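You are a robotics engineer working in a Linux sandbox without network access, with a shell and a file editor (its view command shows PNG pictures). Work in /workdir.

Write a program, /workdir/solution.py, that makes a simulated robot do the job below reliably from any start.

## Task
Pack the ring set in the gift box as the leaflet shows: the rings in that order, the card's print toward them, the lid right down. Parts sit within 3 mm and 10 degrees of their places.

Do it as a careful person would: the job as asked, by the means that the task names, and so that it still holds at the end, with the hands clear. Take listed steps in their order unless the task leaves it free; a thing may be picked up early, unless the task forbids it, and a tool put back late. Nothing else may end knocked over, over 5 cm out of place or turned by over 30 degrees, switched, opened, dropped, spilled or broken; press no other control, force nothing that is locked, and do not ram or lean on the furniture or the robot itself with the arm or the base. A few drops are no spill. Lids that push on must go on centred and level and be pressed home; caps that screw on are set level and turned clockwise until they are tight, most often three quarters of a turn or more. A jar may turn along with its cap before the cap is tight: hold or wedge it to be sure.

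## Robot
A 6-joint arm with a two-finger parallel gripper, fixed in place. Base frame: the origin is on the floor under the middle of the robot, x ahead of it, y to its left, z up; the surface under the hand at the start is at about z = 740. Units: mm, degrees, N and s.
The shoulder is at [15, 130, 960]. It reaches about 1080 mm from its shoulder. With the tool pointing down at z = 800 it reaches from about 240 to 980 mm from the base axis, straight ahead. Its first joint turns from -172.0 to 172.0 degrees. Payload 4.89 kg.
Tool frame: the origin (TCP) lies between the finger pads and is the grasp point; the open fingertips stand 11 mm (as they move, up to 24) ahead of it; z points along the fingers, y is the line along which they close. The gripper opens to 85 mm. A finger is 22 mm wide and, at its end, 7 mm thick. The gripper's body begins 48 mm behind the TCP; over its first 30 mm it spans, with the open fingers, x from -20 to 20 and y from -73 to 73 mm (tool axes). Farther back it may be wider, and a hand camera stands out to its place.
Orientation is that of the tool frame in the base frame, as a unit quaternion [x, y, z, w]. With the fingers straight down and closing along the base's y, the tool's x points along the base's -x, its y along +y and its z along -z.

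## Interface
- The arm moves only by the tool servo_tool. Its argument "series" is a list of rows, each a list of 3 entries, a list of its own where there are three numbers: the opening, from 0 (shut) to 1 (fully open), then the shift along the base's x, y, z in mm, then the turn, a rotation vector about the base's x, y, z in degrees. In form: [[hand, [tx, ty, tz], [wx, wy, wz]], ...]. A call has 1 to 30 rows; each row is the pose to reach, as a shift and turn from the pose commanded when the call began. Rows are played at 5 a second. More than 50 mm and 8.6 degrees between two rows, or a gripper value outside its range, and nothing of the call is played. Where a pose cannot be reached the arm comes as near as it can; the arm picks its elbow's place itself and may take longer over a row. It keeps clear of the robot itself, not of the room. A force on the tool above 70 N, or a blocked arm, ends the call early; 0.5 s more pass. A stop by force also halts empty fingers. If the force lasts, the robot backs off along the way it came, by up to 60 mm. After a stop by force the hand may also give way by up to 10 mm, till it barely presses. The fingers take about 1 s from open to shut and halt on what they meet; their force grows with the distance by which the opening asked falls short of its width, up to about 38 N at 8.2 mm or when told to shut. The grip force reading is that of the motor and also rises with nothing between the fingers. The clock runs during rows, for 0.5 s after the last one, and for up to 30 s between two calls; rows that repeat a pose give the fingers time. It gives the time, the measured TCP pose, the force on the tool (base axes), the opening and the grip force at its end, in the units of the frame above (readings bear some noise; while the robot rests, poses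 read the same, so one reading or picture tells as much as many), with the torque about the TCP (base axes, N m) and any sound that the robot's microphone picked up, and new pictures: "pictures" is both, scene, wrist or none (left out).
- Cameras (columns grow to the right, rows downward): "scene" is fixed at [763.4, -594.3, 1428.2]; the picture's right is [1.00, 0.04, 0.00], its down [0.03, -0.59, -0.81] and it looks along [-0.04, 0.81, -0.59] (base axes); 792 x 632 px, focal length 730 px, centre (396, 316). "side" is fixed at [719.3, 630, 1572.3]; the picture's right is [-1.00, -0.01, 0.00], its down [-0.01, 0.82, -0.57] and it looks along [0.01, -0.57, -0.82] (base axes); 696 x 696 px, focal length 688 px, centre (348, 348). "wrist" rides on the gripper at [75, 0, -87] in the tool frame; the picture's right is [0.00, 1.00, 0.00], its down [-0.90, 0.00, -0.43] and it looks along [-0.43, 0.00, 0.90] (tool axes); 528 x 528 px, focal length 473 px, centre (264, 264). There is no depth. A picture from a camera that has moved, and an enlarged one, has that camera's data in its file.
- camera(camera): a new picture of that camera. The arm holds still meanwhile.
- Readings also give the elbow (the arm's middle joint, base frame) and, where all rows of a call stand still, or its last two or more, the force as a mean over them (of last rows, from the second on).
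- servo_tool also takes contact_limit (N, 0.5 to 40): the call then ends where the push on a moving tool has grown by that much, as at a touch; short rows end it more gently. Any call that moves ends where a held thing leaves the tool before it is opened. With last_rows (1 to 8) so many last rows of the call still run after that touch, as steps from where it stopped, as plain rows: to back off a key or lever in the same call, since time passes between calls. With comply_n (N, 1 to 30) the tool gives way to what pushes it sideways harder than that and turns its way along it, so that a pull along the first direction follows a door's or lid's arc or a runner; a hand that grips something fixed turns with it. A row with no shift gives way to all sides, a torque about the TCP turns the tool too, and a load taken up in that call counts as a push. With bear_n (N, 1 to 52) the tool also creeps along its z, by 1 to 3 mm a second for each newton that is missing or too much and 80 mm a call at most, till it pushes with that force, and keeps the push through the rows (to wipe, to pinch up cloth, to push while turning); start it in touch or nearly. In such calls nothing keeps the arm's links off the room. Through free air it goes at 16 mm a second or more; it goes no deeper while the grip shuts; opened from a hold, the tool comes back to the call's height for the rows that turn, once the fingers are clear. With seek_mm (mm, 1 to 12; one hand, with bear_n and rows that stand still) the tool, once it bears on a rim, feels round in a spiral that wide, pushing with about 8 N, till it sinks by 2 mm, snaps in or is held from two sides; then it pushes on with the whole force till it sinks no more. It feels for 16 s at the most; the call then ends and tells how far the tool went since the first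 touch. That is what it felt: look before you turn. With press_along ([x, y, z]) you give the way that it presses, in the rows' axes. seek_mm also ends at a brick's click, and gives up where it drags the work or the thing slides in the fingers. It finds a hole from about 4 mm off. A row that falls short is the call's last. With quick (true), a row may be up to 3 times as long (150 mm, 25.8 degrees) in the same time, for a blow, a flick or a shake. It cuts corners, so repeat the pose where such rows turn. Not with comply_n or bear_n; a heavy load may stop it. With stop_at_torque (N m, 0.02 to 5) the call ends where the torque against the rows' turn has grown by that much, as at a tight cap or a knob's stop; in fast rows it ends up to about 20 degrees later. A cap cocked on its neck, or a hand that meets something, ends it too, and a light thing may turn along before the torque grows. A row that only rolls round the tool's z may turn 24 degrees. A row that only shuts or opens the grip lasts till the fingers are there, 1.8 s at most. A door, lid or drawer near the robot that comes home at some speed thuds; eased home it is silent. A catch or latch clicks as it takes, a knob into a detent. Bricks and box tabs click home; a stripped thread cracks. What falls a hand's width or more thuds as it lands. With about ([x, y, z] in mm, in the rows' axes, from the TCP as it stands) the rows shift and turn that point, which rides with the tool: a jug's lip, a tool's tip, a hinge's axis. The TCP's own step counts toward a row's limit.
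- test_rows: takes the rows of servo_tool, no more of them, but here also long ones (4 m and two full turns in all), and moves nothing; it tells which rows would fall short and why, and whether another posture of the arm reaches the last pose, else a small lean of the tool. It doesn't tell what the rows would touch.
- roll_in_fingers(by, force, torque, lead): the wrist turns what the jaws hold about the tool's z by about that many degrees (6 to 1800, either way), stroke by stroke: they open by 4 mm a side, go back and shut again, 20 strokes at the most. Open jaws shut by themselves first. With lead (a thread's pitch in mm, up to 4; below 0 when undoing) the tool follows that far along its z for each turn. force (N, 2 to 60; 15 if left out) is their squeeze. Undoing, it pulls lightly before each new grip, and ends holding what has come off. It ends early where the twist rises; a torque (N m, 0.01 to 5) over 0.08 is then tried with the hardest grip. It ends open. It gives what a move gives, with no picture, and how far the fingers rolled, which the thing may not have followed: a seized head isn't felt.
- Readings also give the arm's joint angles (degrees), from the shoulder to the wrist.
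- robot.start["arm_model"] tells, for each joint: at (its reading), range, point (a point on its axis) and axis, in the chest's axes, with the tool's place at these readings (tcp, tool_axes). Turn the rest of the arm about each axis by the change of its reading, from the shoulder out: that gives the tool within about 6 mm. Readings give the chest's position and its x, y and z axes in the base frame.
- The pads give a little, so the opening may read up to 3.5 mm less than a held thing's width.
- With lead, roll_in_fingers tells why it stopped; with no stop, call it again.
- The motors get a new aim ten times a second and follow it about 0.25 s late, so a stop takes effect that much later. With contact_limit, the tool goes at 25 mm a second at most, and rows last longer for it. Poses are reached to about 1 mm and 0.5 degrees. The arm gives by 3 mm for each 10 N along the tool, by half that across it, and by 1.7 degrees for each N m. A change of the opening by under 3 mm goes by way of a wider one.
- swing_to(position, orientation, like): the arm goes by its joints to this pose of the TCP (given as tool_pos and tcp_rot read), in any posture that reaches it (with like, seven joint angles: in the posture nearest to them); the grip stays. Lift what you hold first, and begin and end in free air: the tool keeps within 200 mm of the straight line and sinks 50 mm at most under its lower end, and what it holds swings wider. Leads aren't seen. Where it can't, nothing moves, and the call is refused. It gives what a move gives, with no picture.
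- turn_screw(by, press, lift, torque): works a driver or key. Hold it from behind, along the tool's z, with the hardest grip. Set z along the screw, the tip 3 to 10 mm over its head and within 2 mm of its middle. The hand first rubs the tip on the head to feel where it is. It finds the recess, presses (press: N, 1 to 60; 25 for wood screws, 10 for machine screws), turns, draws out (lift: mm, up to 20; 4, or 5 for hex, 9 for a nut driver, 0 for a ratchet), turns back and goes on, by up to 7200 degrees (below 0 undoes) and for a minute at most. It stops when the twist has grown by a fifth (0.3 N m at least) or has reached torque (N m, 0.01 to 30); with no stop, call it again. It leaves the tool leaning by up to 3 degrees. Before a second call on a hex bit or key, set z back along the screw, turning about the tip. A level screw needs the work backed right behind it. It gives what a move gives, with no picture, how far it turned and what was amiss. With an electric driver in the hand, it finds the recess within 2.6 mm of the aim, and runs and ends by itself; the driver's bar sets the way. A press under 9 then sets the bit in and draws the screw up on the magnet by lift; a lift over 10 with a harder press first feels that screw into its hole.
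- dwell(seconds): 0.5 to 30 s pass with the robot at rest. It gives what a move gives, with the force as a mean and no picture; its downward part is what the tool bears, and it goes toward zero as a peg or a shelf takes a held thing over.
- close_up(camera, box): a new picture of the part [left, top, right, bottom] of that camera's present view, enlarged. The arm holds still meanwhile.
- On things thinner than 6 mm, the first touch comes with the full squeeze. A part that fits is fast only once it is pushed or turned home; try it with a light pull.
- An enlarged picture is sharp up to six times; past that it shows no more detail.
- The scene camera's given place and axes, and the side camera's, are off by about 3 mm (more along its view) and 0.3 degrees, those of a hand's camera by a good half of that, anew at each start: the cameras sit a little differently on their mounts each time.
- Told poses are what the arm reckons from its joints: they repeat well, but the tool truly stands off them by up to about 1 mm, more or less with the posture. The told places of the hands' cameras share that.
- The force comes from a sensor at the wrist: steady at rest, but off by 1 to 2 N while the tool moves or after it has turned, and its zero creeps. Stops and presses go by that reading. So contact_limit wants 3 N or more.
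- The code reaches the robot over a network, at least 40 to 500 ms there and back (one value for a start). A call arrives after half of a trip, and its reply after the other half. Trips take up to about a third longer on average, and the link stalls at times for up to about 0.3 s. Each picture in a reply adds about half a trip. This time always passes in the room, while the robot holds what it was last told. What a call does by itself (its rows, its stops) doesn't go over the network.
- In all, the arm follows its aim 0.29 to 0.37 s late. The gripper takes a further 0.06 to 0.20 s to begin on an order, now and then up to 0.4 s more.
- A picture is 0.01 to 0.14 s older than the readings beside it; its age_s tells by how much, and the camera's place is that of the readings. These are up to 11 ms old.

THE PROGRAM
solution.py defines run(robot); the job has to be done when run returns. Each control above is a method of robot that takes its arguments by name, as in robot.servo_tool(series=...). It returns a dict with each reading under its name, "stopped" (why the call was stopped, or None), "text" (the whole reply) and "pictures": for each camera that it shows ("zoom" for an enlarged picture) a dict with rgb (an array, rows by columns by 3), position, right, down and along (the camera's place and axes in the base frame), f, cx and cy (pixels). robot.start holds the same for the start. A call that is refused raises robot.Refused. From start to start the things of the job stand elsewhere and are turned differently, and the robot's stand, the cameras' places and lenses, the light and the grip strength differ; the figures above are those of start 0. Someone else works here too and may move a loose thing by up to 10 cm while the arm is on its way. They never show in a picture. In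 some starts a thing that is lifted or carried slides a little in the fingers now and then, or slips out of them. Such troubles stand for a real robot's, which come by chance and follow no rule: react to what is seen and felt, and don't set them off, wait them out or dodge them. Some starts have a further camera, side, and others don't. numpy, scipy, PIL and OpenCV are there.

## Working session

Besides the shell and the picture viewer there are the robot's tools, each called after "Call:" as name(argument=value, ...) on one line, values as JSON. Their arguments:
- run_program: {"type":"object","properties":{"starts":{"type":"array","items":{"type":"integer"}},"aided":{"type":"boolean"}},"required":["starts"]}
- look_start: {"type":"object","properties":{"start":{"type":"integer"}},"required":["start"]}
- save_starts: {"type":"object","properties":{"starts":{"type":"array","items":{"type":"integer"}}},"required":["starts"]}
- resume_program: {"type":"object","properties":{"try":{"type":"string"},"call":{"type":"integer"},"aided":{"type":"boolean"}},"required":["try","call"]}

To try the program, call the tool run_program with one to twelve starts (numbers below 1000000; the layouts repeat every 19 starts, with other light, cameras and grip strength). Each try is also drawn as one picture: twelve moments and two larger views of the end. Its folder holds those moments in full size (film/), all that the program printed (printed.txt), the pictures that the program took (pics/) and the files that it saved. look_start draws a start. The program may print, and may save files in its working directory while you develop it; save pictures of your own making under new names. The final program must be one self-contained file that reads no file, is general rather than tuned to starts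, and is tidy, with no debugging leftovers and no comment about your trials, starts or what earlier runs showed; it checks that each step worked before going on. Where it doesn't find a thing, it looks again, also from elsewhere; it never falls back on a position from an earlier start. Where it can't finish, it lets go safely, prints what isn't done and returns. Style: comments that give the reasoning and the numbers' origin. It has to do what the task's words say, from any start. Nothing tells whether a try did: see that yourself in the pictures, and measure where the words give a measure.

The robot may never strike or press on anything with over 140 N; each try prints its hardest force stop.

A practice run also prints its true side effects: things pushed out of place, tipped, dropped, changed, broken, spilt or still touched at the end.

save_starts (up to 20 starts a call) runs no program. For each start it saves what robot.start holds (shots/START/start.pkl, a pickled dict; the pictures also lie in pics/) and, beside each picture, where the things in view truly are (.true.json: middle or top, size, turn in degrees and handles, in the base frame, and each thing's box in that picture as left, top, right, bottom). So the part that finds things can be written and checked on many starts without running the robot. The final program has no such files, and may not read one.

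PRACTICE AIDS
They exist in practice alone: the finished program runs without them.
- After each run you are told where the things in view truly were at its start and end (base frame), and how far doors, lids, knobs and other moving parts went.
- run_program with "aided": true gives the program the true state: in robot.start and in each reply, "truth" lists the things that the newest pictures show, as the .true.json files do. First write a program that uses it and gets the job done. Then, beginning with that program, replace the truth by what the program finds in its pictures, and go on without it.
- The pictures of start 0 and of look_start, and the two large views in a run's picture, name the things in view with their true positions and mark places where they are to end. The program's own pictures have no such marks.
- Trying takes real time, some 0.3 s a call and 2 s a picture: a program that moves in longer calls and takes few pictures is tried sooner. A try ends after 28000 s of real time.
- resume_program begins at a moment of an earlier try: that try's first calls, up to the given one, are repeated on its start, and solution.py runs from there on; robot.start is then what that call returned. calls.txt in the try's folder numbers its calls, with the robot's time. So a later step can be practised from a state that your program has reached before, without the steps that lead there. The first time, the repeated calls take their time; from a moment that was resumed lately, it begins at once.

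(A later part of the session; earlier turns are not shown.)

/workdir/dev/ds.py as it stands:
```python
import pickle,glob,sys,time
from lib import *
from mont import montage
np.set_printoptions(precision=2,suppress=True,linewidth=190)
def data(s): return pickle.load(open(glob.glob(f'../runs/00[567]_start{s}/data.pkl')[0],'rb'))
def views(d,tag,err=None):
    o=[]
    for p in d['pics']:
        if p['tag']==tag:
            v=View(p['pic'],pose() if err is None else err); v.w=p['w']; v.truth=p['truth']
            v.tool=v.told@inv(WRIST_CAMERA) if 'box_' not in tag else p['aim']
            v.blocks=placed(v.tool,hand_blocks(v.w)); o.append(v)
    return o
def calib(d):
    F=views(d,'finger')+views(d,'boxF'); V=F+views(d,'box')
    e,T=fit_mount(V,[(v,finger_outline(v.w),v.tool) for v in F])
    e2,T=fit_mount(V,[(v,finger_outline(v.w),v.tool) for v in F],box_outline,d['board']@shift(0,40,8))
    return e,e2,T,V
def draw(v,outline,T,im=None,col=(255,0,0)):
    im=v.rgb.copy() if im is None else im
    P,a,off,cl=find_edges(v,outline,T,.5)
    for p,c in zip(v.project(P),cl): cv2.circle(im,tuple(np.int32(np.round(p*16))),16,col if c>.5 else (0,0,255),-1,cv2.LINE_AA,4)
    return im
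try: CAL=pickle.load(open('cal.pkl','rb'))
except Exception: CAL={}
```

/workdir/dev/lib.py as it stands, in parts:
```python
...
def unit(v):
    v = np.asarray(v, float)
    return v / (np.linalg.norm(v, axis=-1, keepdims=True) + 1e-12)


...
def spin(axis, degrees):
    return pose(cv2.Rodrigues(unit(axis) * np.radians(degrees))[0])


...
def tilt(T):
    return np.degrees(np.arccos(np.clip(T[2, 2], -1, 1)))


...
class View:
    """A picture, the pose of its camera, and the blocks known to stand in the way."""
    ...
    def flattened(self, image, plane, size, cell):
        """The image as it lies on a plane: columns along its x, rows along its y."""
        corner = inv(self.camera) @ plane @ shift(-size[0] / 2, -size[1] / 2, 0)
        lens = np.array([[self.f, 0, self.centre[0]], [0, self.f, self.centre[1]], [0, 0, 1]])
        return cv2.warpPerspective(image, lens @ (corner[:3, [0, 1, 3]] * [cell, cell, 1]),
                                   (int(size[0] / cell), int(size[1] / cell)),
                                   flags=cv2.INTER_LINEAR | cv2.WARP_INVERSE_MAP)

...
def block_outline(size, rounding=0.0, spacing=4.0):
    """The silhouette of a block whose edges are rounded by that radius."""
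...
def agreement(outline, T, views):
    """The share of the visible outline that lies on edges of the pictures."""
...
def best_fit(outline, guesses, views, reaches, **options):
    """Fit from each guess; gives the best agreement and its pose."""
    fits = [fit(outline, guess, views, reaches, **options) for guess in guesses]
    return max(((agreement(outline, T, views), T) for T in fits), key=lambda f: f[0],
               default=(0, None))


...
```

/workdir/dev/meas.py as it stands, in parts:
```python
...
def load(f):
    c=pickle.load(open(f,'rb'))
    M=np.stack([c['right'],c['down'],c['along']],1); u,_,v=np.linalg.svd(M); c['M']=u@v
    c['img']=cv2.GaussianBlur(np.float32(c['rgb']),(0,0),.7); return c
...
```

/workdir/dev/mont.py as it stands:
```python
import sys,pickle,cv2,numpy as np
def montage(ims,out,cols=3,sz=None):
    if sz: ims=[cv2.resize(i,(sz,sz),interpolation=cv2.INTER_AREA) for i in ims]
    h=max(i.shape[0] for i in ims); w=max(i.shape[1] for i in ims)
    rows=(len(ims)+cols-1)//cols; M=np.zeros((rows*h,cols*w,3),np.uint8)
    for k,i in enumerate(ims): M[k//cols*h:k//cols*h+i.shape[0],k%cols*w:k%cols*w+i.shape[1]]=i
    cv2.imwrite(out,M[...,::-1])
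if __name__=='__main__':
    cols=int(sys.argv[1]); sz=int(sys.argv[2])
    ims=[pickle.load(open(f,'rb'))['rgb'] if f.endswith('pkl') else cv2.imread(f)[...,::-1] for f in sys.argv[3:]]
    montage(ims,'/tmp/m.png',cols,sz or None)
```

Call:
run_program(starts=[4,7], aided=true)

```text
start 4: the program ran to its end; ended at 160 s after 86 calls; force stops 0; side effects: none; picture: runs/009_start4/film.png
truly, at the start (base frame, mm): ring pad middle [448.0, 215.0, 757.0], turned -22.0 degrees; green stone ring middle [687.0, 158.0, 766.0], turned -65.0 degrees; orange stone ring middle [581.0, 204.0, 766.0], turned 149.0 degrees; purple stone ring middle [637.0, 116.0, 766.0], turned -15.0 degrees; teal stone ring middle [549.0, 279.0, 754.0], turned 120.0 degrees; care card middle [786.0, -63.0, 771.0], turned -45.0 degrees; clear lid middle [878.0, -6.0, 770.0], turned -45.0 degrees; pink stone ring middle [591.0, 132.0, 772.0], turned -45.0 degrees; ring packing board middle [733.0, 82.0, 754.0], turned -45.0 degrees
truly, at the end (base frame, mm): ring pad middle [448.0, 215.0, 757.0], turned -22.0 degrees; green stone ring middle [687.0, 158.0, 766.0], turned -65.0 degrees; orange stone ring middle [581.0, 204.0, 766.0], turned 149.0 degrees; purple stone ring middle [637.0, 116.0, 766.0], turned -15.0 degrees; teal stone ring middle [549.0, 279.0, 754.0], turned 120.0 degrees; care card middle [786.0, -63.0, 771.0], turned -45.0 degrees; clear lid middle [878.0, -6.0, 770.0], turned -45.0 degrees; blue gift box middle [761.0, 110.0, 760.0], turned -45.0 degrees; ring packing board middle [733.0, 82.0, 754.0], turned -45.0 degrees; ring set leaflet middle [945.0, 283.0, 873.0], turned -41.0 degrees; pink stone ring middle [591.0, 132.0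, 772.0], turned -45.0 degrees
3]
  hold                 meas [-0.4   0.2   0.5   0.06 -0.15 -0.28] F [ 0.5  0.8 -0.5]
tiny (-0.5, -0.5)      meas [ 0.1   0.8   0.5   0.06 -0.15 -0.28] F [ 0.6  0.9 -0.6]
  hold                 meas [ 0.1   0.7   0.5   0.06 -0.15 -0.28] F [ 0.4  1.2 -0.5]
travel                 meas [-0.3   0.7  -0.3  -0.17  0.19 -0.03] cam [-0.82  0.46 -0.03 -0.11  0.14 -0.15] F [ 5.9  8.4 -4.4]
dwell                  meas [-0.4   0.7  -0.1  -0.17  0.19 -0.03] F [ 5.6  8.3 -4.6]
dwell                  meas [-0.3   0.6  -0.1  -0.17  0.19 -0.03] F [ 5.5  8.4 -4.8]
aside                  meas [-0.2   0.6  -0.1  -0.17  0.19 -0.03] F [ 6.8  7.9 -4.5]
on line                meas [-0.1   0.5  -0.1  -0.17  0.19 -0.03] cam [-0.91  0.68 -0.14 -0.11  0.15 -0.13] F [ 6.1  9.1 -5.1]
slow 9                 meas [-0.3   0.5   0.3  -0.17  0.19 -0.03] F [-0.3 -0.8 -0.3]
slow 11                meas [ 0.    0.5   0.3  -0.17  0.19 -0.03] F [ 0.1 -0.1  0.4]
slow 13                meas [ 0.   -0.1   0.5  -0.17  0.19 -0.03] F [ 0.   0.7 -0.1]
slow 16                meas [ 0.1  -0.3   0.2  -0.17  0.19 -0.03] F [0.3 0.  0. ]
slow 20                meas [ 0.2   0.1   0.3  -0.17  0.19 -0.03] F [ 0.   0.7 -0.1]
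end                    meas [ 0.2   0.1   0.3  -0.17  0.19 -0.03] cam [-0.62  0.19  0.35 -0.1   0.15 -0.13] F [ 0.   0.7 -0.1]
up                     meas [-0.1   0.1   0.1  -0.17  0.19 -0.03] F [ 0.1  0.  -0.5]
slow all               meas [ 0.2   0.3   0.1  -0.17  0.19 -0.03] F [-0.2  0.2 -0.8]
up                     meas [-0.1   0.2   0.   -0.17  0.19 -0.03] F [-0.4 -0.2  0.3]
down 8                 meas [ 0.    0.5   0.5  -0.17  0.19 -0.03] F [ 0.2 -0.3  0.4]
tiny (0.3, 0)          meas [-0.3   0.5   0.6  -0.17  0.19 -0.03] F [ 0.4 -0.6  0.2]
  hold                 meas [-0.3   0.5   0.6  -0.17  0.19 -0.03] F [ 0.  -0.8  0.5]
tiny (0.6, 0)          meas [-0.6   0.5   0.6  -0.17  0.19 -0.03] F [ 0.4 -0.7  0. ]
  hold                 meas [-0.6   0.5   0.6  -0.17  0.19 -0.03] F [0.1 0.1 0. ]
tiny (0.6, 0.4)        meas [-0.6   0.1   0.6  -0.17  0.19 -0.03] F [-0.1  0.2  0.4]
  hold                 meas [-0.6   0.1   0.6  -0.17  0.19 -0.03] F [-0.3  0.3 -0.2]
tiny (0, 0)            meas [ 0.    0.5   0.6  -0.17  0.19 -0.03] F [-0.1 -0.4  0.4]
  hold                 meas [ 0.    0.5   0.6  -0.17  0.19 -0.03] F [-0.9 -0.5  0.3]
tiny (-0.5, -0.5)      meas [-0.4   0.5   0.6  -0.17  0.19 -0.03] F [ 0.3 -0.2  0.7]
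  hold                 meas [-0.5   0.5   0.5  -0.17  0.19 -0.03] F [0.8 0.1 0.8]

start 7: the program ran to its end; ended at 145 s after 86 calls; force stops 0; side effects: none; picture: runs/009_start7/film.png
truly, at the start (base frame, mm): ring pad middle [795.0, -30.0, 763.0], turned 136.0 degrees; green stone ring middle [606.0, 22.0, 754.0], turned -95.0 degrees; orange stone ring middle [527.0, 164.0, 744.0], turned -39.0 degrees; purple stone ring middle [630.0, -12.0, 744.0], turned -49.0 degrees; teal stone ring middle [521.0, 98.0, 754.0], turned -116.0 degrees; care card middle [856.0, -134.0, 771.0], turned -45.0 degrees; clear lid middle [945.0, -28.0, 770.0], turned 137.0 degrees; pink stone ring middle [662.0, 61.0, 772.0], turned -45.0 degrees
truly, at the end (base frame, mm): ring pad middle [795.0, -30.0, 763.0], turned 136.0 degrees; green stone ring middle [606.0, 22.0, 754.0], turned -95.0 degrees; orange stone ring middle [527.0, 164.0, 744.0], turned -39.0 degrees; purple stone ring middle [630.0, -12.0, 744.0], turned -49.0 degrees; teal stone ring middle [521.0, 98.0, 754.0], turned -116.0 degrees; care card middle [856.0, -134.0, 771.0], turned -45.0 degrees; clear lid middle [945.0, -28.0, 770.0], turned 137.0 degrees; blue gift box middle [832.0, 40.0, 760.0], turned -45.0 degrees; ring packing board middle [803.0, 11.0, 754.0], turned -45.0 degrees; ring set leaflet middle [991.0, 195.0, 873.0], turned -46.0 degrees; pink stone ring middle [662.0, 61.0, 772.0], turned -45.0 degrees
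           meas [-0.5  -0.2  -0.4  -0.04 -0.11  0.08] F [ 0.1 -0.2 -0.3]
tiny (-0.5, -0.5)      meas [ 0.    0.3  -0.4  -0.04 -0.11  0.08] F [ 0.4  0.2 -0.3]
  hold                 meas [ 0.    0.3  -0.4  -0.04 -0.11  0.08] F [ 0.1  0.1 -0.2]
travel                 meas [ 0.1   0.1  -0.2   0.26  0.02 -0.03] cam [ 0.49  0.54 -0.35  0.26  0.02 -0.12] F [-11.3   2.3   0.2]
dwell                  meas [ 0.    0.1  -0.1   0.26  0.02 -0.03] F [-11.4   2.    0.2]
dwell                  meas [ 0.    0.1  -0.1   0.26  0.02 -0.03] F [-11.5   2.2   0.2]
aside                  meas [-0.5  -0.3  -0.4   0.26  0.02 -0.03] F [-11.1   2.    0.3]
on line                meas [ 0.    0.1  -0.1   0.26  0.02 -0.03] cam [ 0.47  0.46 -0.08  0.27  0.03 -0.13] F [-11.4   2.4   0.3]
slow 9                 meas [-0.1   0.5  -0.2   0.26  0.02 -0.03] F [ 0.  -0.2  0. ]
slow 11                meas [ 0.    0.2  -0.4   0.26  0.02 -0.03] F [0.1 0.1 0.1]
slow 13                meas [ 0.    0.2  -0.3   0.26  0.02 -0.03] F [ 0.1 -0.2  0. ]
slow 16                meas [ 0.    0.4  -0.7   0.26  0.02 -0.03] F [0.1 0.  0.1]
slow 20                meas [-0.1   0.7  -0.2   0.26  0.02 -0.03] F [ 0.2 -0.1  0. ]
end                    meas [-0.1   0.7  -0.2   0.26  0.02 -0.03] cam [ 0.58  0.96 -0.18  0.27  0.03 -0.12] F [ 0.2 -0.1  0. ]
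up                     meas [ 0.    0.2  -0.3   0.26  0.02 -0.03] F [-0.2  0.2 -0.9]
slow all               meas [ 0.1   0.5  -0.3   0.26  0.02 -0.03] F [ 0.   0.3 -0.1]
up                     meas [ 0.   -0.1   0.    0.26  0.02 -0.03] F [ 0.   0.  -0.7]
down 8                 meas [-0.2   0.1  -0.6   0.26  0.02 -0.03] F [ 0.   0.5 -0.3]
tiny (0.3, 0)          meas [-0.5   0.1  -0.4   0.26  0.02 -0.03] F [ 0.1  0.1 -0.3]
  hold                 meas [-0.5   0.1  -0.4   0.26  0.02 -0.03] F [ 0.2  0.3 -0.4]
tiny (0.6, 0)          meas [ 0.    0.2   0.    0.26  0.02 -0.03] F [0.1 0.1 0.1]
  hold                 meas [ 0.    0.1   0.    0.26  0.02 -0.03] F [-0.1  0.2 -0.1]
tiny (0.6, 0.4)        meas [ 0.   -0.2   0.    0.26  0.02 -0.03] F [-0.1  0.3 -0.1]
  hold                 meas [ 0.   -0.2   0.    0.26  0.02 -0.03] F [ 0.   0.4 -0.2]
tiny (0, 0)            meas [-0.1   0.1  -0.1   0.26  0.02 -0.03] F [-0.2  0.5 -0.1]
  hold                 meas [-0.1   0.1  -0.1   0.26  0.02 -0.03] F [-0.3  0.4 -0.4]
tiny (-0.5, -0.5)      meas [ 0.4  -0.3  -0.2   0.26  0.02 -0.03] F [-0.3  0.6 -0.6]
  hold                 meas [ 0.4  -0.3  -0.2   0.26  0.02 -0.03] F [-0.1  0.7 -0.4]
```

```bash
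cd /workdir/runs; grep -v -e hold -e dwell 009_start4/printed.txt | head -34 | cut -c1-170; echo; grep -v -e hold -e dwell 009_start7/printed.txt | head -34 | cut -c1-170
```

```text
travel                 meas [-0.1   0.   -0.1   0.11 -0.04 -0.18] cam [-0.99 -0.17 -0.17  0.14  0.05 -0.17] F [ 1.1  2.7 -0.4]
aside                  meas [ 0.    0.1   0.    0.11 -0.04 -0.18] F [ 1.7  2.1 -0.6]
on line                meas [-0.3   0.1  -0.2   0.11 -0.04 -0.18] cam [-0.99 -0.05 -0.09  0.16  0.04 -0.17] F [ 2.2  2.3 -1. ]
slow 9                 meas [-0.1  -0.1   0.4   0.11 -0.04 -0.18] F [0.  0.1 0.3]
slow 11                meas [-0.3   0.1   0.3   0.11 -0.04 -0.18] F [ 0.2  0.5 -0.3]
slow 13                meas [-0.1   0.1   0.3   0.11 -0.04 -0.18] F [-0.3  0.4  0.1]
slow 16                meas [-0.1   0.    0.1   0.11 -0.04 -0.18] F [-0.2 -0.9  0.6]
slow 20                meas [ 0.   -0.1   0.    0.11 -0.04 -0.18] F [ 1.6  0.7 -0.9]
end                    meas [ 0.   -0.1   0.    0.11 -0.04 -0.18] cam [-0.79  0.23  0.02  0.15  0.05 -0.17] F [ 1.6  0.7 -0.9]
up                     meas [-0.2  -0.2   0.1   0.11 -0.04 -0.18] F [ 0.5  0.4 -0.5]
slow all               meas [ 0.    0.    0.3   0.11 -0.04 -0.18] F [-0.7 -0.4 -0.7]
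up                     meas [-0.4   0.2   0.3   0.11 -0.04 -0.18] F [-0.8  0.2 -0.4]
down 8                 meas [-0.4   0.1   0.7   0.11 -0.04 -0.18] F [-0.3 -0.3 -1.3]
tiny (0.3, 0)          meas [-0.7   0.1   0.7   0.11 -0.04 -0.18] F [-0.7 -0.3 -1.4]
tiny (0.6, 0)          meas [-0.3   0.1  -0.1   0.11 -0.04 -0.18] F [-0.2 -0.2 -1.2]
tiny (0.6, 0.4)        meas [-0.3  -0.2  -0.1   0.11 -0.04 -0.18] F [ 0.1 -0.1 -1.7]
tiny (0, 0)            meas [ 0.3   0.2  -0.1   0.11 -0.04 -0.18] F [ 0.3  0.  -0.7]
tiny (-0.5, -0.5)      meas [-0.2   0.4  -0.2   0.11 -0.04 -0.18] F [ 0.   0.8 -1. ]
travel                 meas [ 0.1  -0.3   0.1   0.06 -0.15 -0.28] cam [-0.61 -0.12  0.4   0.1  -0.22 -0.32] F [-6.2 -9.   3.9]
aside                  meas [ 0.2  -0.1   0.    0.06 -0.15 -0.28] F [-5.5 -8.1  4. ]
on line                meas [-0.1  -0.1   0.1   0.06 -0.15 -0.28] cam [-0.66 -0.08 -0.15  0.13 -0.18 -0.32] F [-5.9 -8.1  4.1]
slow 9                 meas [-0.1  -0.1   0.1   0.06 -0.15 -0.28] F [0.1 0.2 0.5]
slow 11                meas [ 0.   -0.4   0.3   0.06 -0.15 -0.28] F [ 0.2  0.  -0.7]
slow 13                meas [ 0.    0.    0.4   0.06 -0.15 -0.28] F [0.  0.2 0. ]
slow 16                meas [ 0.1   0.    0.1   0.06 -0.15 -0.28] F [ 0.2 -0.2  0.6]
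slow 20                meas [ 0.   -0.1   0.3   0.06 -0.15 -0.28] F [-0.2 -0.6 -1.1]
end                    meas [ 0.   -0.1   0.3   0.06 -0.15 -0.28] cam [-0.48  0.01  0.36  0.13 -0.18 -0.31] F [-0.2 -0.6 -1.1]
up                     meas [-0.2   0.2   0.5   0.06 -0.15 -0.28] F [ 0.  -0.2 -1.4]
slow all               meas [ 0.3   0.1  -0.1   0.06 -0.15 -0.28] F [-0.3 -0.2  0.3]
up                     meas [-0.2   0.    0.5   0.06 -0.15 -0.28] F [1.  0.3 0. ]
down 8                 meas [-0.2   0.1   0.5   0.06 -0.15 -0.28] F [ 1.  -0.6  0. ]
tiny (0.3, 0)          meas [-0.5   0.    0.6   0.06 -0.15 -0.28] F [ 1.1 -0.8  0.1]
tiny (0.6, 0)          meas [-0.8   0.    0.6   0.06 -0.15 -0.28] F [ 1.1 -1.   0.6]
tiny (0.6, 0.4)        meas [ 0.3   0.2   0.6   0.06 -0.15 -0.28] F [ 0.4 -0.3 -0.2]

travel                 meas [ 0.2   0.1  -0.1   0.21 -0.09 -0.18] cam [ 0.36  0.53 -0.38  0.23 -0.15 -0.21] F [-2.8  0.5  0. ]
aside                  meas [-0.2   0.7   0.1   0.21 -0.09 -0.18] F [-3.8  0.3  0.2]
on line                meas [ 0.1   0.   -0.2   0.21 -0.09 -0.18] cam [ 0.59  0.5  -0.25  0.21 -0.16 -0.2 ] F [-3.1  0.6  0.1]
slow 9                 meas [ 0.    0.3   0.    0.17 -0.19 -0.18] F [-0.1  0.   0.2]
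slow 11                meas [ 0.2   0.3  -0.1   0.17 -0.19 -0.18] F [0.1 0.  0.2]
slow 13                meas [ 0.2   0.3  -0.2   0.17 -0.19 -0.18] F [ 0.2 -0.1 -0.3]
slow 16                meas [ 0.3   0.3  -0.8   0.17 -0.19 -0.18] F [-0.3 -0.1  0.1]
slow 20                meas [ 0.3   0.3  -0.2   0.21 -0.09 -0.18] F [0.4 0.5 0.2]
end                    meas [ 0.3   0.3  -0.2   0.21 -0.09 -0.18] cam [ 0.68  0.59 -0.05  0.2  -0.15 -0.2 ] F [0.4 0.5 0.2]
up                     meas [ 0.    0.3   0.1   0.17 -0.19 -0.18] F [ 0.   0.  -0.3]
slow all               meas [ 0.2   0.5   0.    0.21 -0.09 -0.18] F [ 0.  -0.2 -0.3]
up                     meas [ 0.    0.   -0.2   0.17 -0.19 -0.18] F [ 0.1  0.3 -0.3]
down 8                 meas [ 0.    0.   -0.1   0.17 -0.19 -0.18] F [-0.3 -0.2 -0.2]
tiny (0.3, 0)          meas [-0.3   0.    0.    0.17 -0.19 -0.18] F [-0.5  0.  -0.2]
tiny (0.6, 0)          meas [ 0.2  -0.2  -0.1   0.21 -0.09 -0.18] F [-0.3  0.1  0.1]
tiny (0.6, 0.4)        meas [ 0.2  -0.6   0.    0.21 -0.09 -0.18] F [-0.1  0.4 -0.1]
tiny (0, 0)            meas [-0.3   0.    0.2   0.17 -0.19 -0.18] F [-0.3 -0.1  0. ]
tiny (-0.5, -0.5)      meas [ 0.2   0.5   0.1   0.21 -0.09 -0.18] F [-0.1  0.1 -0.1]
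travel                 meas [-0.2   0.   -0.6  -0.04 -0.11  0.08] cam [ 0.61  0.36 -0.69 -0.07 -0.13  0.06] F [11.2 -1.5 -0.4]
aside                  meas [-0.3   0.1  -0.5  -0.04 -0.11  0.08] F [10.5 -2.3 -0.5]
on line                meas [-0.2  -0.1  -0.6  -0.04 -0.11  0.08] cam [ 0.6   0.19 -0.57 -0.06 -0.12  0.06] F [10.8 -2.1 -0.5]
slow 9                 meas [-0.1   0.   -0.2  -0.04 -0.11  0.08] F [ 0.2 -0.1  0. ]
slow 11                meas [-0.3  -0.2  -0.2  -0.04 -0.11  0.08] F [-0.2  0.1  0.1]
slow 13                meas [-0.2  -0.2   0.2  -0.04 -0.11  0.08] F [-0.1  0.1  0.1]
slow 16                meas [ 0.   -0.3   0.1  -0.04 -0.11  0.08] F [0.2 0.4 0.4]
slow 20                meas [-0.2  -0.3   0.   -0.04 -0.11  0.08] F [-0.2  0.  -0.5]
end                    meas [-0.2  -0.3   0.   -0.04 -0.11  0.08] cam [ 0.59  0.06  0.02 -0.08 -0.12  0.07] F [-0.2  0.  -0.5]
up                     meas [-0.2  -0.3  -0.5  -0.04 -0.11  0.08] F [-0.3  0.3 -1. ]
slow all               meas [-0.2  -0.1  -0.4  -0.04 -0.11  0.08] F [0.1 0.  0. ]
up                     meas [-0.3  -0.3  -0.5  -0.04 -0.11  0.08] F [ 0.  -0.1 -0.5]
down 8                 meas [-0.5  -0.3  -0.6  -0.04 -0.11  0.08] F [ 0.1  0.1 -0.1]
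tiny (0.3, 0)          meas [-0.8  -0.3  -0.5  -0.04 -0.11  0.08] F [0.  0.1 0.2]
tiny (0.6, 0)          meas [-0.1  -0.2  -0.5  -0.04 -0.11  0.08] F [ 0.2  0.3 -0.2]
tiny (0.6, 0.4)        meas [ 0.2   0.3  -0.3  -0.04 -0.11  0.08] F [ 0.1 -0.2 -0.2]
```

```bash
cd /workdir/dev; cat >> ds.py <<'EOF'
def dbg(path):
    kind,name,rating,T,vs,extra=pickle.load(open(path,'rb')); out=[]
    for d in vs:
        v=View.__new__(View); v.__dict__.update(d)
        v.lab=cv2.GaussianBlur(cv2.cvtColor(np.float32(v.rgb)/255,cv2.COLOR_RGB2Lab)*np.float32([1,1.5,1.5]),(0,0),.7); out.append(v)
    return name,rating,T,out,extra
EOF
cat > t1.py <<'EOF'
from ds import *
V=[]
for n in (47,57,58,52): V+=dbg(f'../runs/008_start4/d0{n}.pkl')[3]
T=dbg('../runs/008_start4/d058.pkl')[2]
for th in (.6,.8,1,1.2,1.4):
    o=block_outline((60,th,32),0,1.5)
    r,F=best_fit(o,[T],V,(1.5,1,.7,.5,.5)); print(th,r,F[:3,3],tilt(F),[round(agreement(o,F,[v]),2) for v in V])
ims=[cv2.flip(v.flattened(v.rgb,F@spin(X,90),(70,40),.125),0) for v in V if abs(unit(v.eye-F[:3,3])@F[:3,1])>.4]
montage(ims[:6],'/tmp/m.png',3)
EOF
python3 t1.py
```

```text
0.6 0.7117278986592153 [785.11 -62.15 771.38] 0.6652821128582627 [np.float64(0.89), np.float64(0.46), np.float64(0.89), np.float64(0.89), np.float64(0.48), np.float64(0.87), np.float64(0.89), np.float64(0.48), np.float64(0.87), np.float64(0.84), np.float64(0.66), np.float64(0.49), np.float64(0.78), np.float64(0.48)]
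0.8 0.743348697226684 [785.1  -62.16 771.21] 0.5317416564269427 [np.float64(0.9), np.float64(0.47), np.float64(0.93), np.float64(0.92), np.float64(0.49), np.float64(0.89), np.float64(0.92), np.float64(0.49), np.float64(0.89), np.float64(0.89), np.float64(0.77), np.float64(0.49), np.float64(0.84), np.float64(0.49)]
1 0.7537372504429265 [785.1  -62.16 771.05] 0.49093231008121574 [np.float64(0.9), np.float64(0.48), np.float64(0.95), np.float64(0.94), np.float64(0.5), np.float64(0.9), np.float64(0.94), np.float64(0.5), np.float64(0.9), np.float64(0.91), np.float64(0.78), np.float64(0.48), np.float64(0.86), np.float64(0.5)]
1.2 0.7518257322745053 [785.1  -62.17 770.91] 0.5074326148002942 [np.float64(0.89), np.float64(0.48), np.float64(0.95), np.float64(0.92), np.float64(0.51), np.float64(0.91), np.float64(0.92), np.float64(0.51), np.float64(0.91), np.float64(0.91), np.float64(0.78), np.float64(0.47), np.float64(0.86), np.float64(0.5)]
1.4 0.743310554406181 [785.1  -62.18 770.77] 0.5158110607894023 [np.float64(0.88), np.float64(0.47), np.float64(0.94), np.float64(0.93), np.float64(0.49), np.float64(0.9), np.float64(0.93), np.float64(0.49), np.float64(0.9), np.float64(0.92), np.float64(0.76), np.float64(0.44), np.float64(0.86), np.float64(0.49)]
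```

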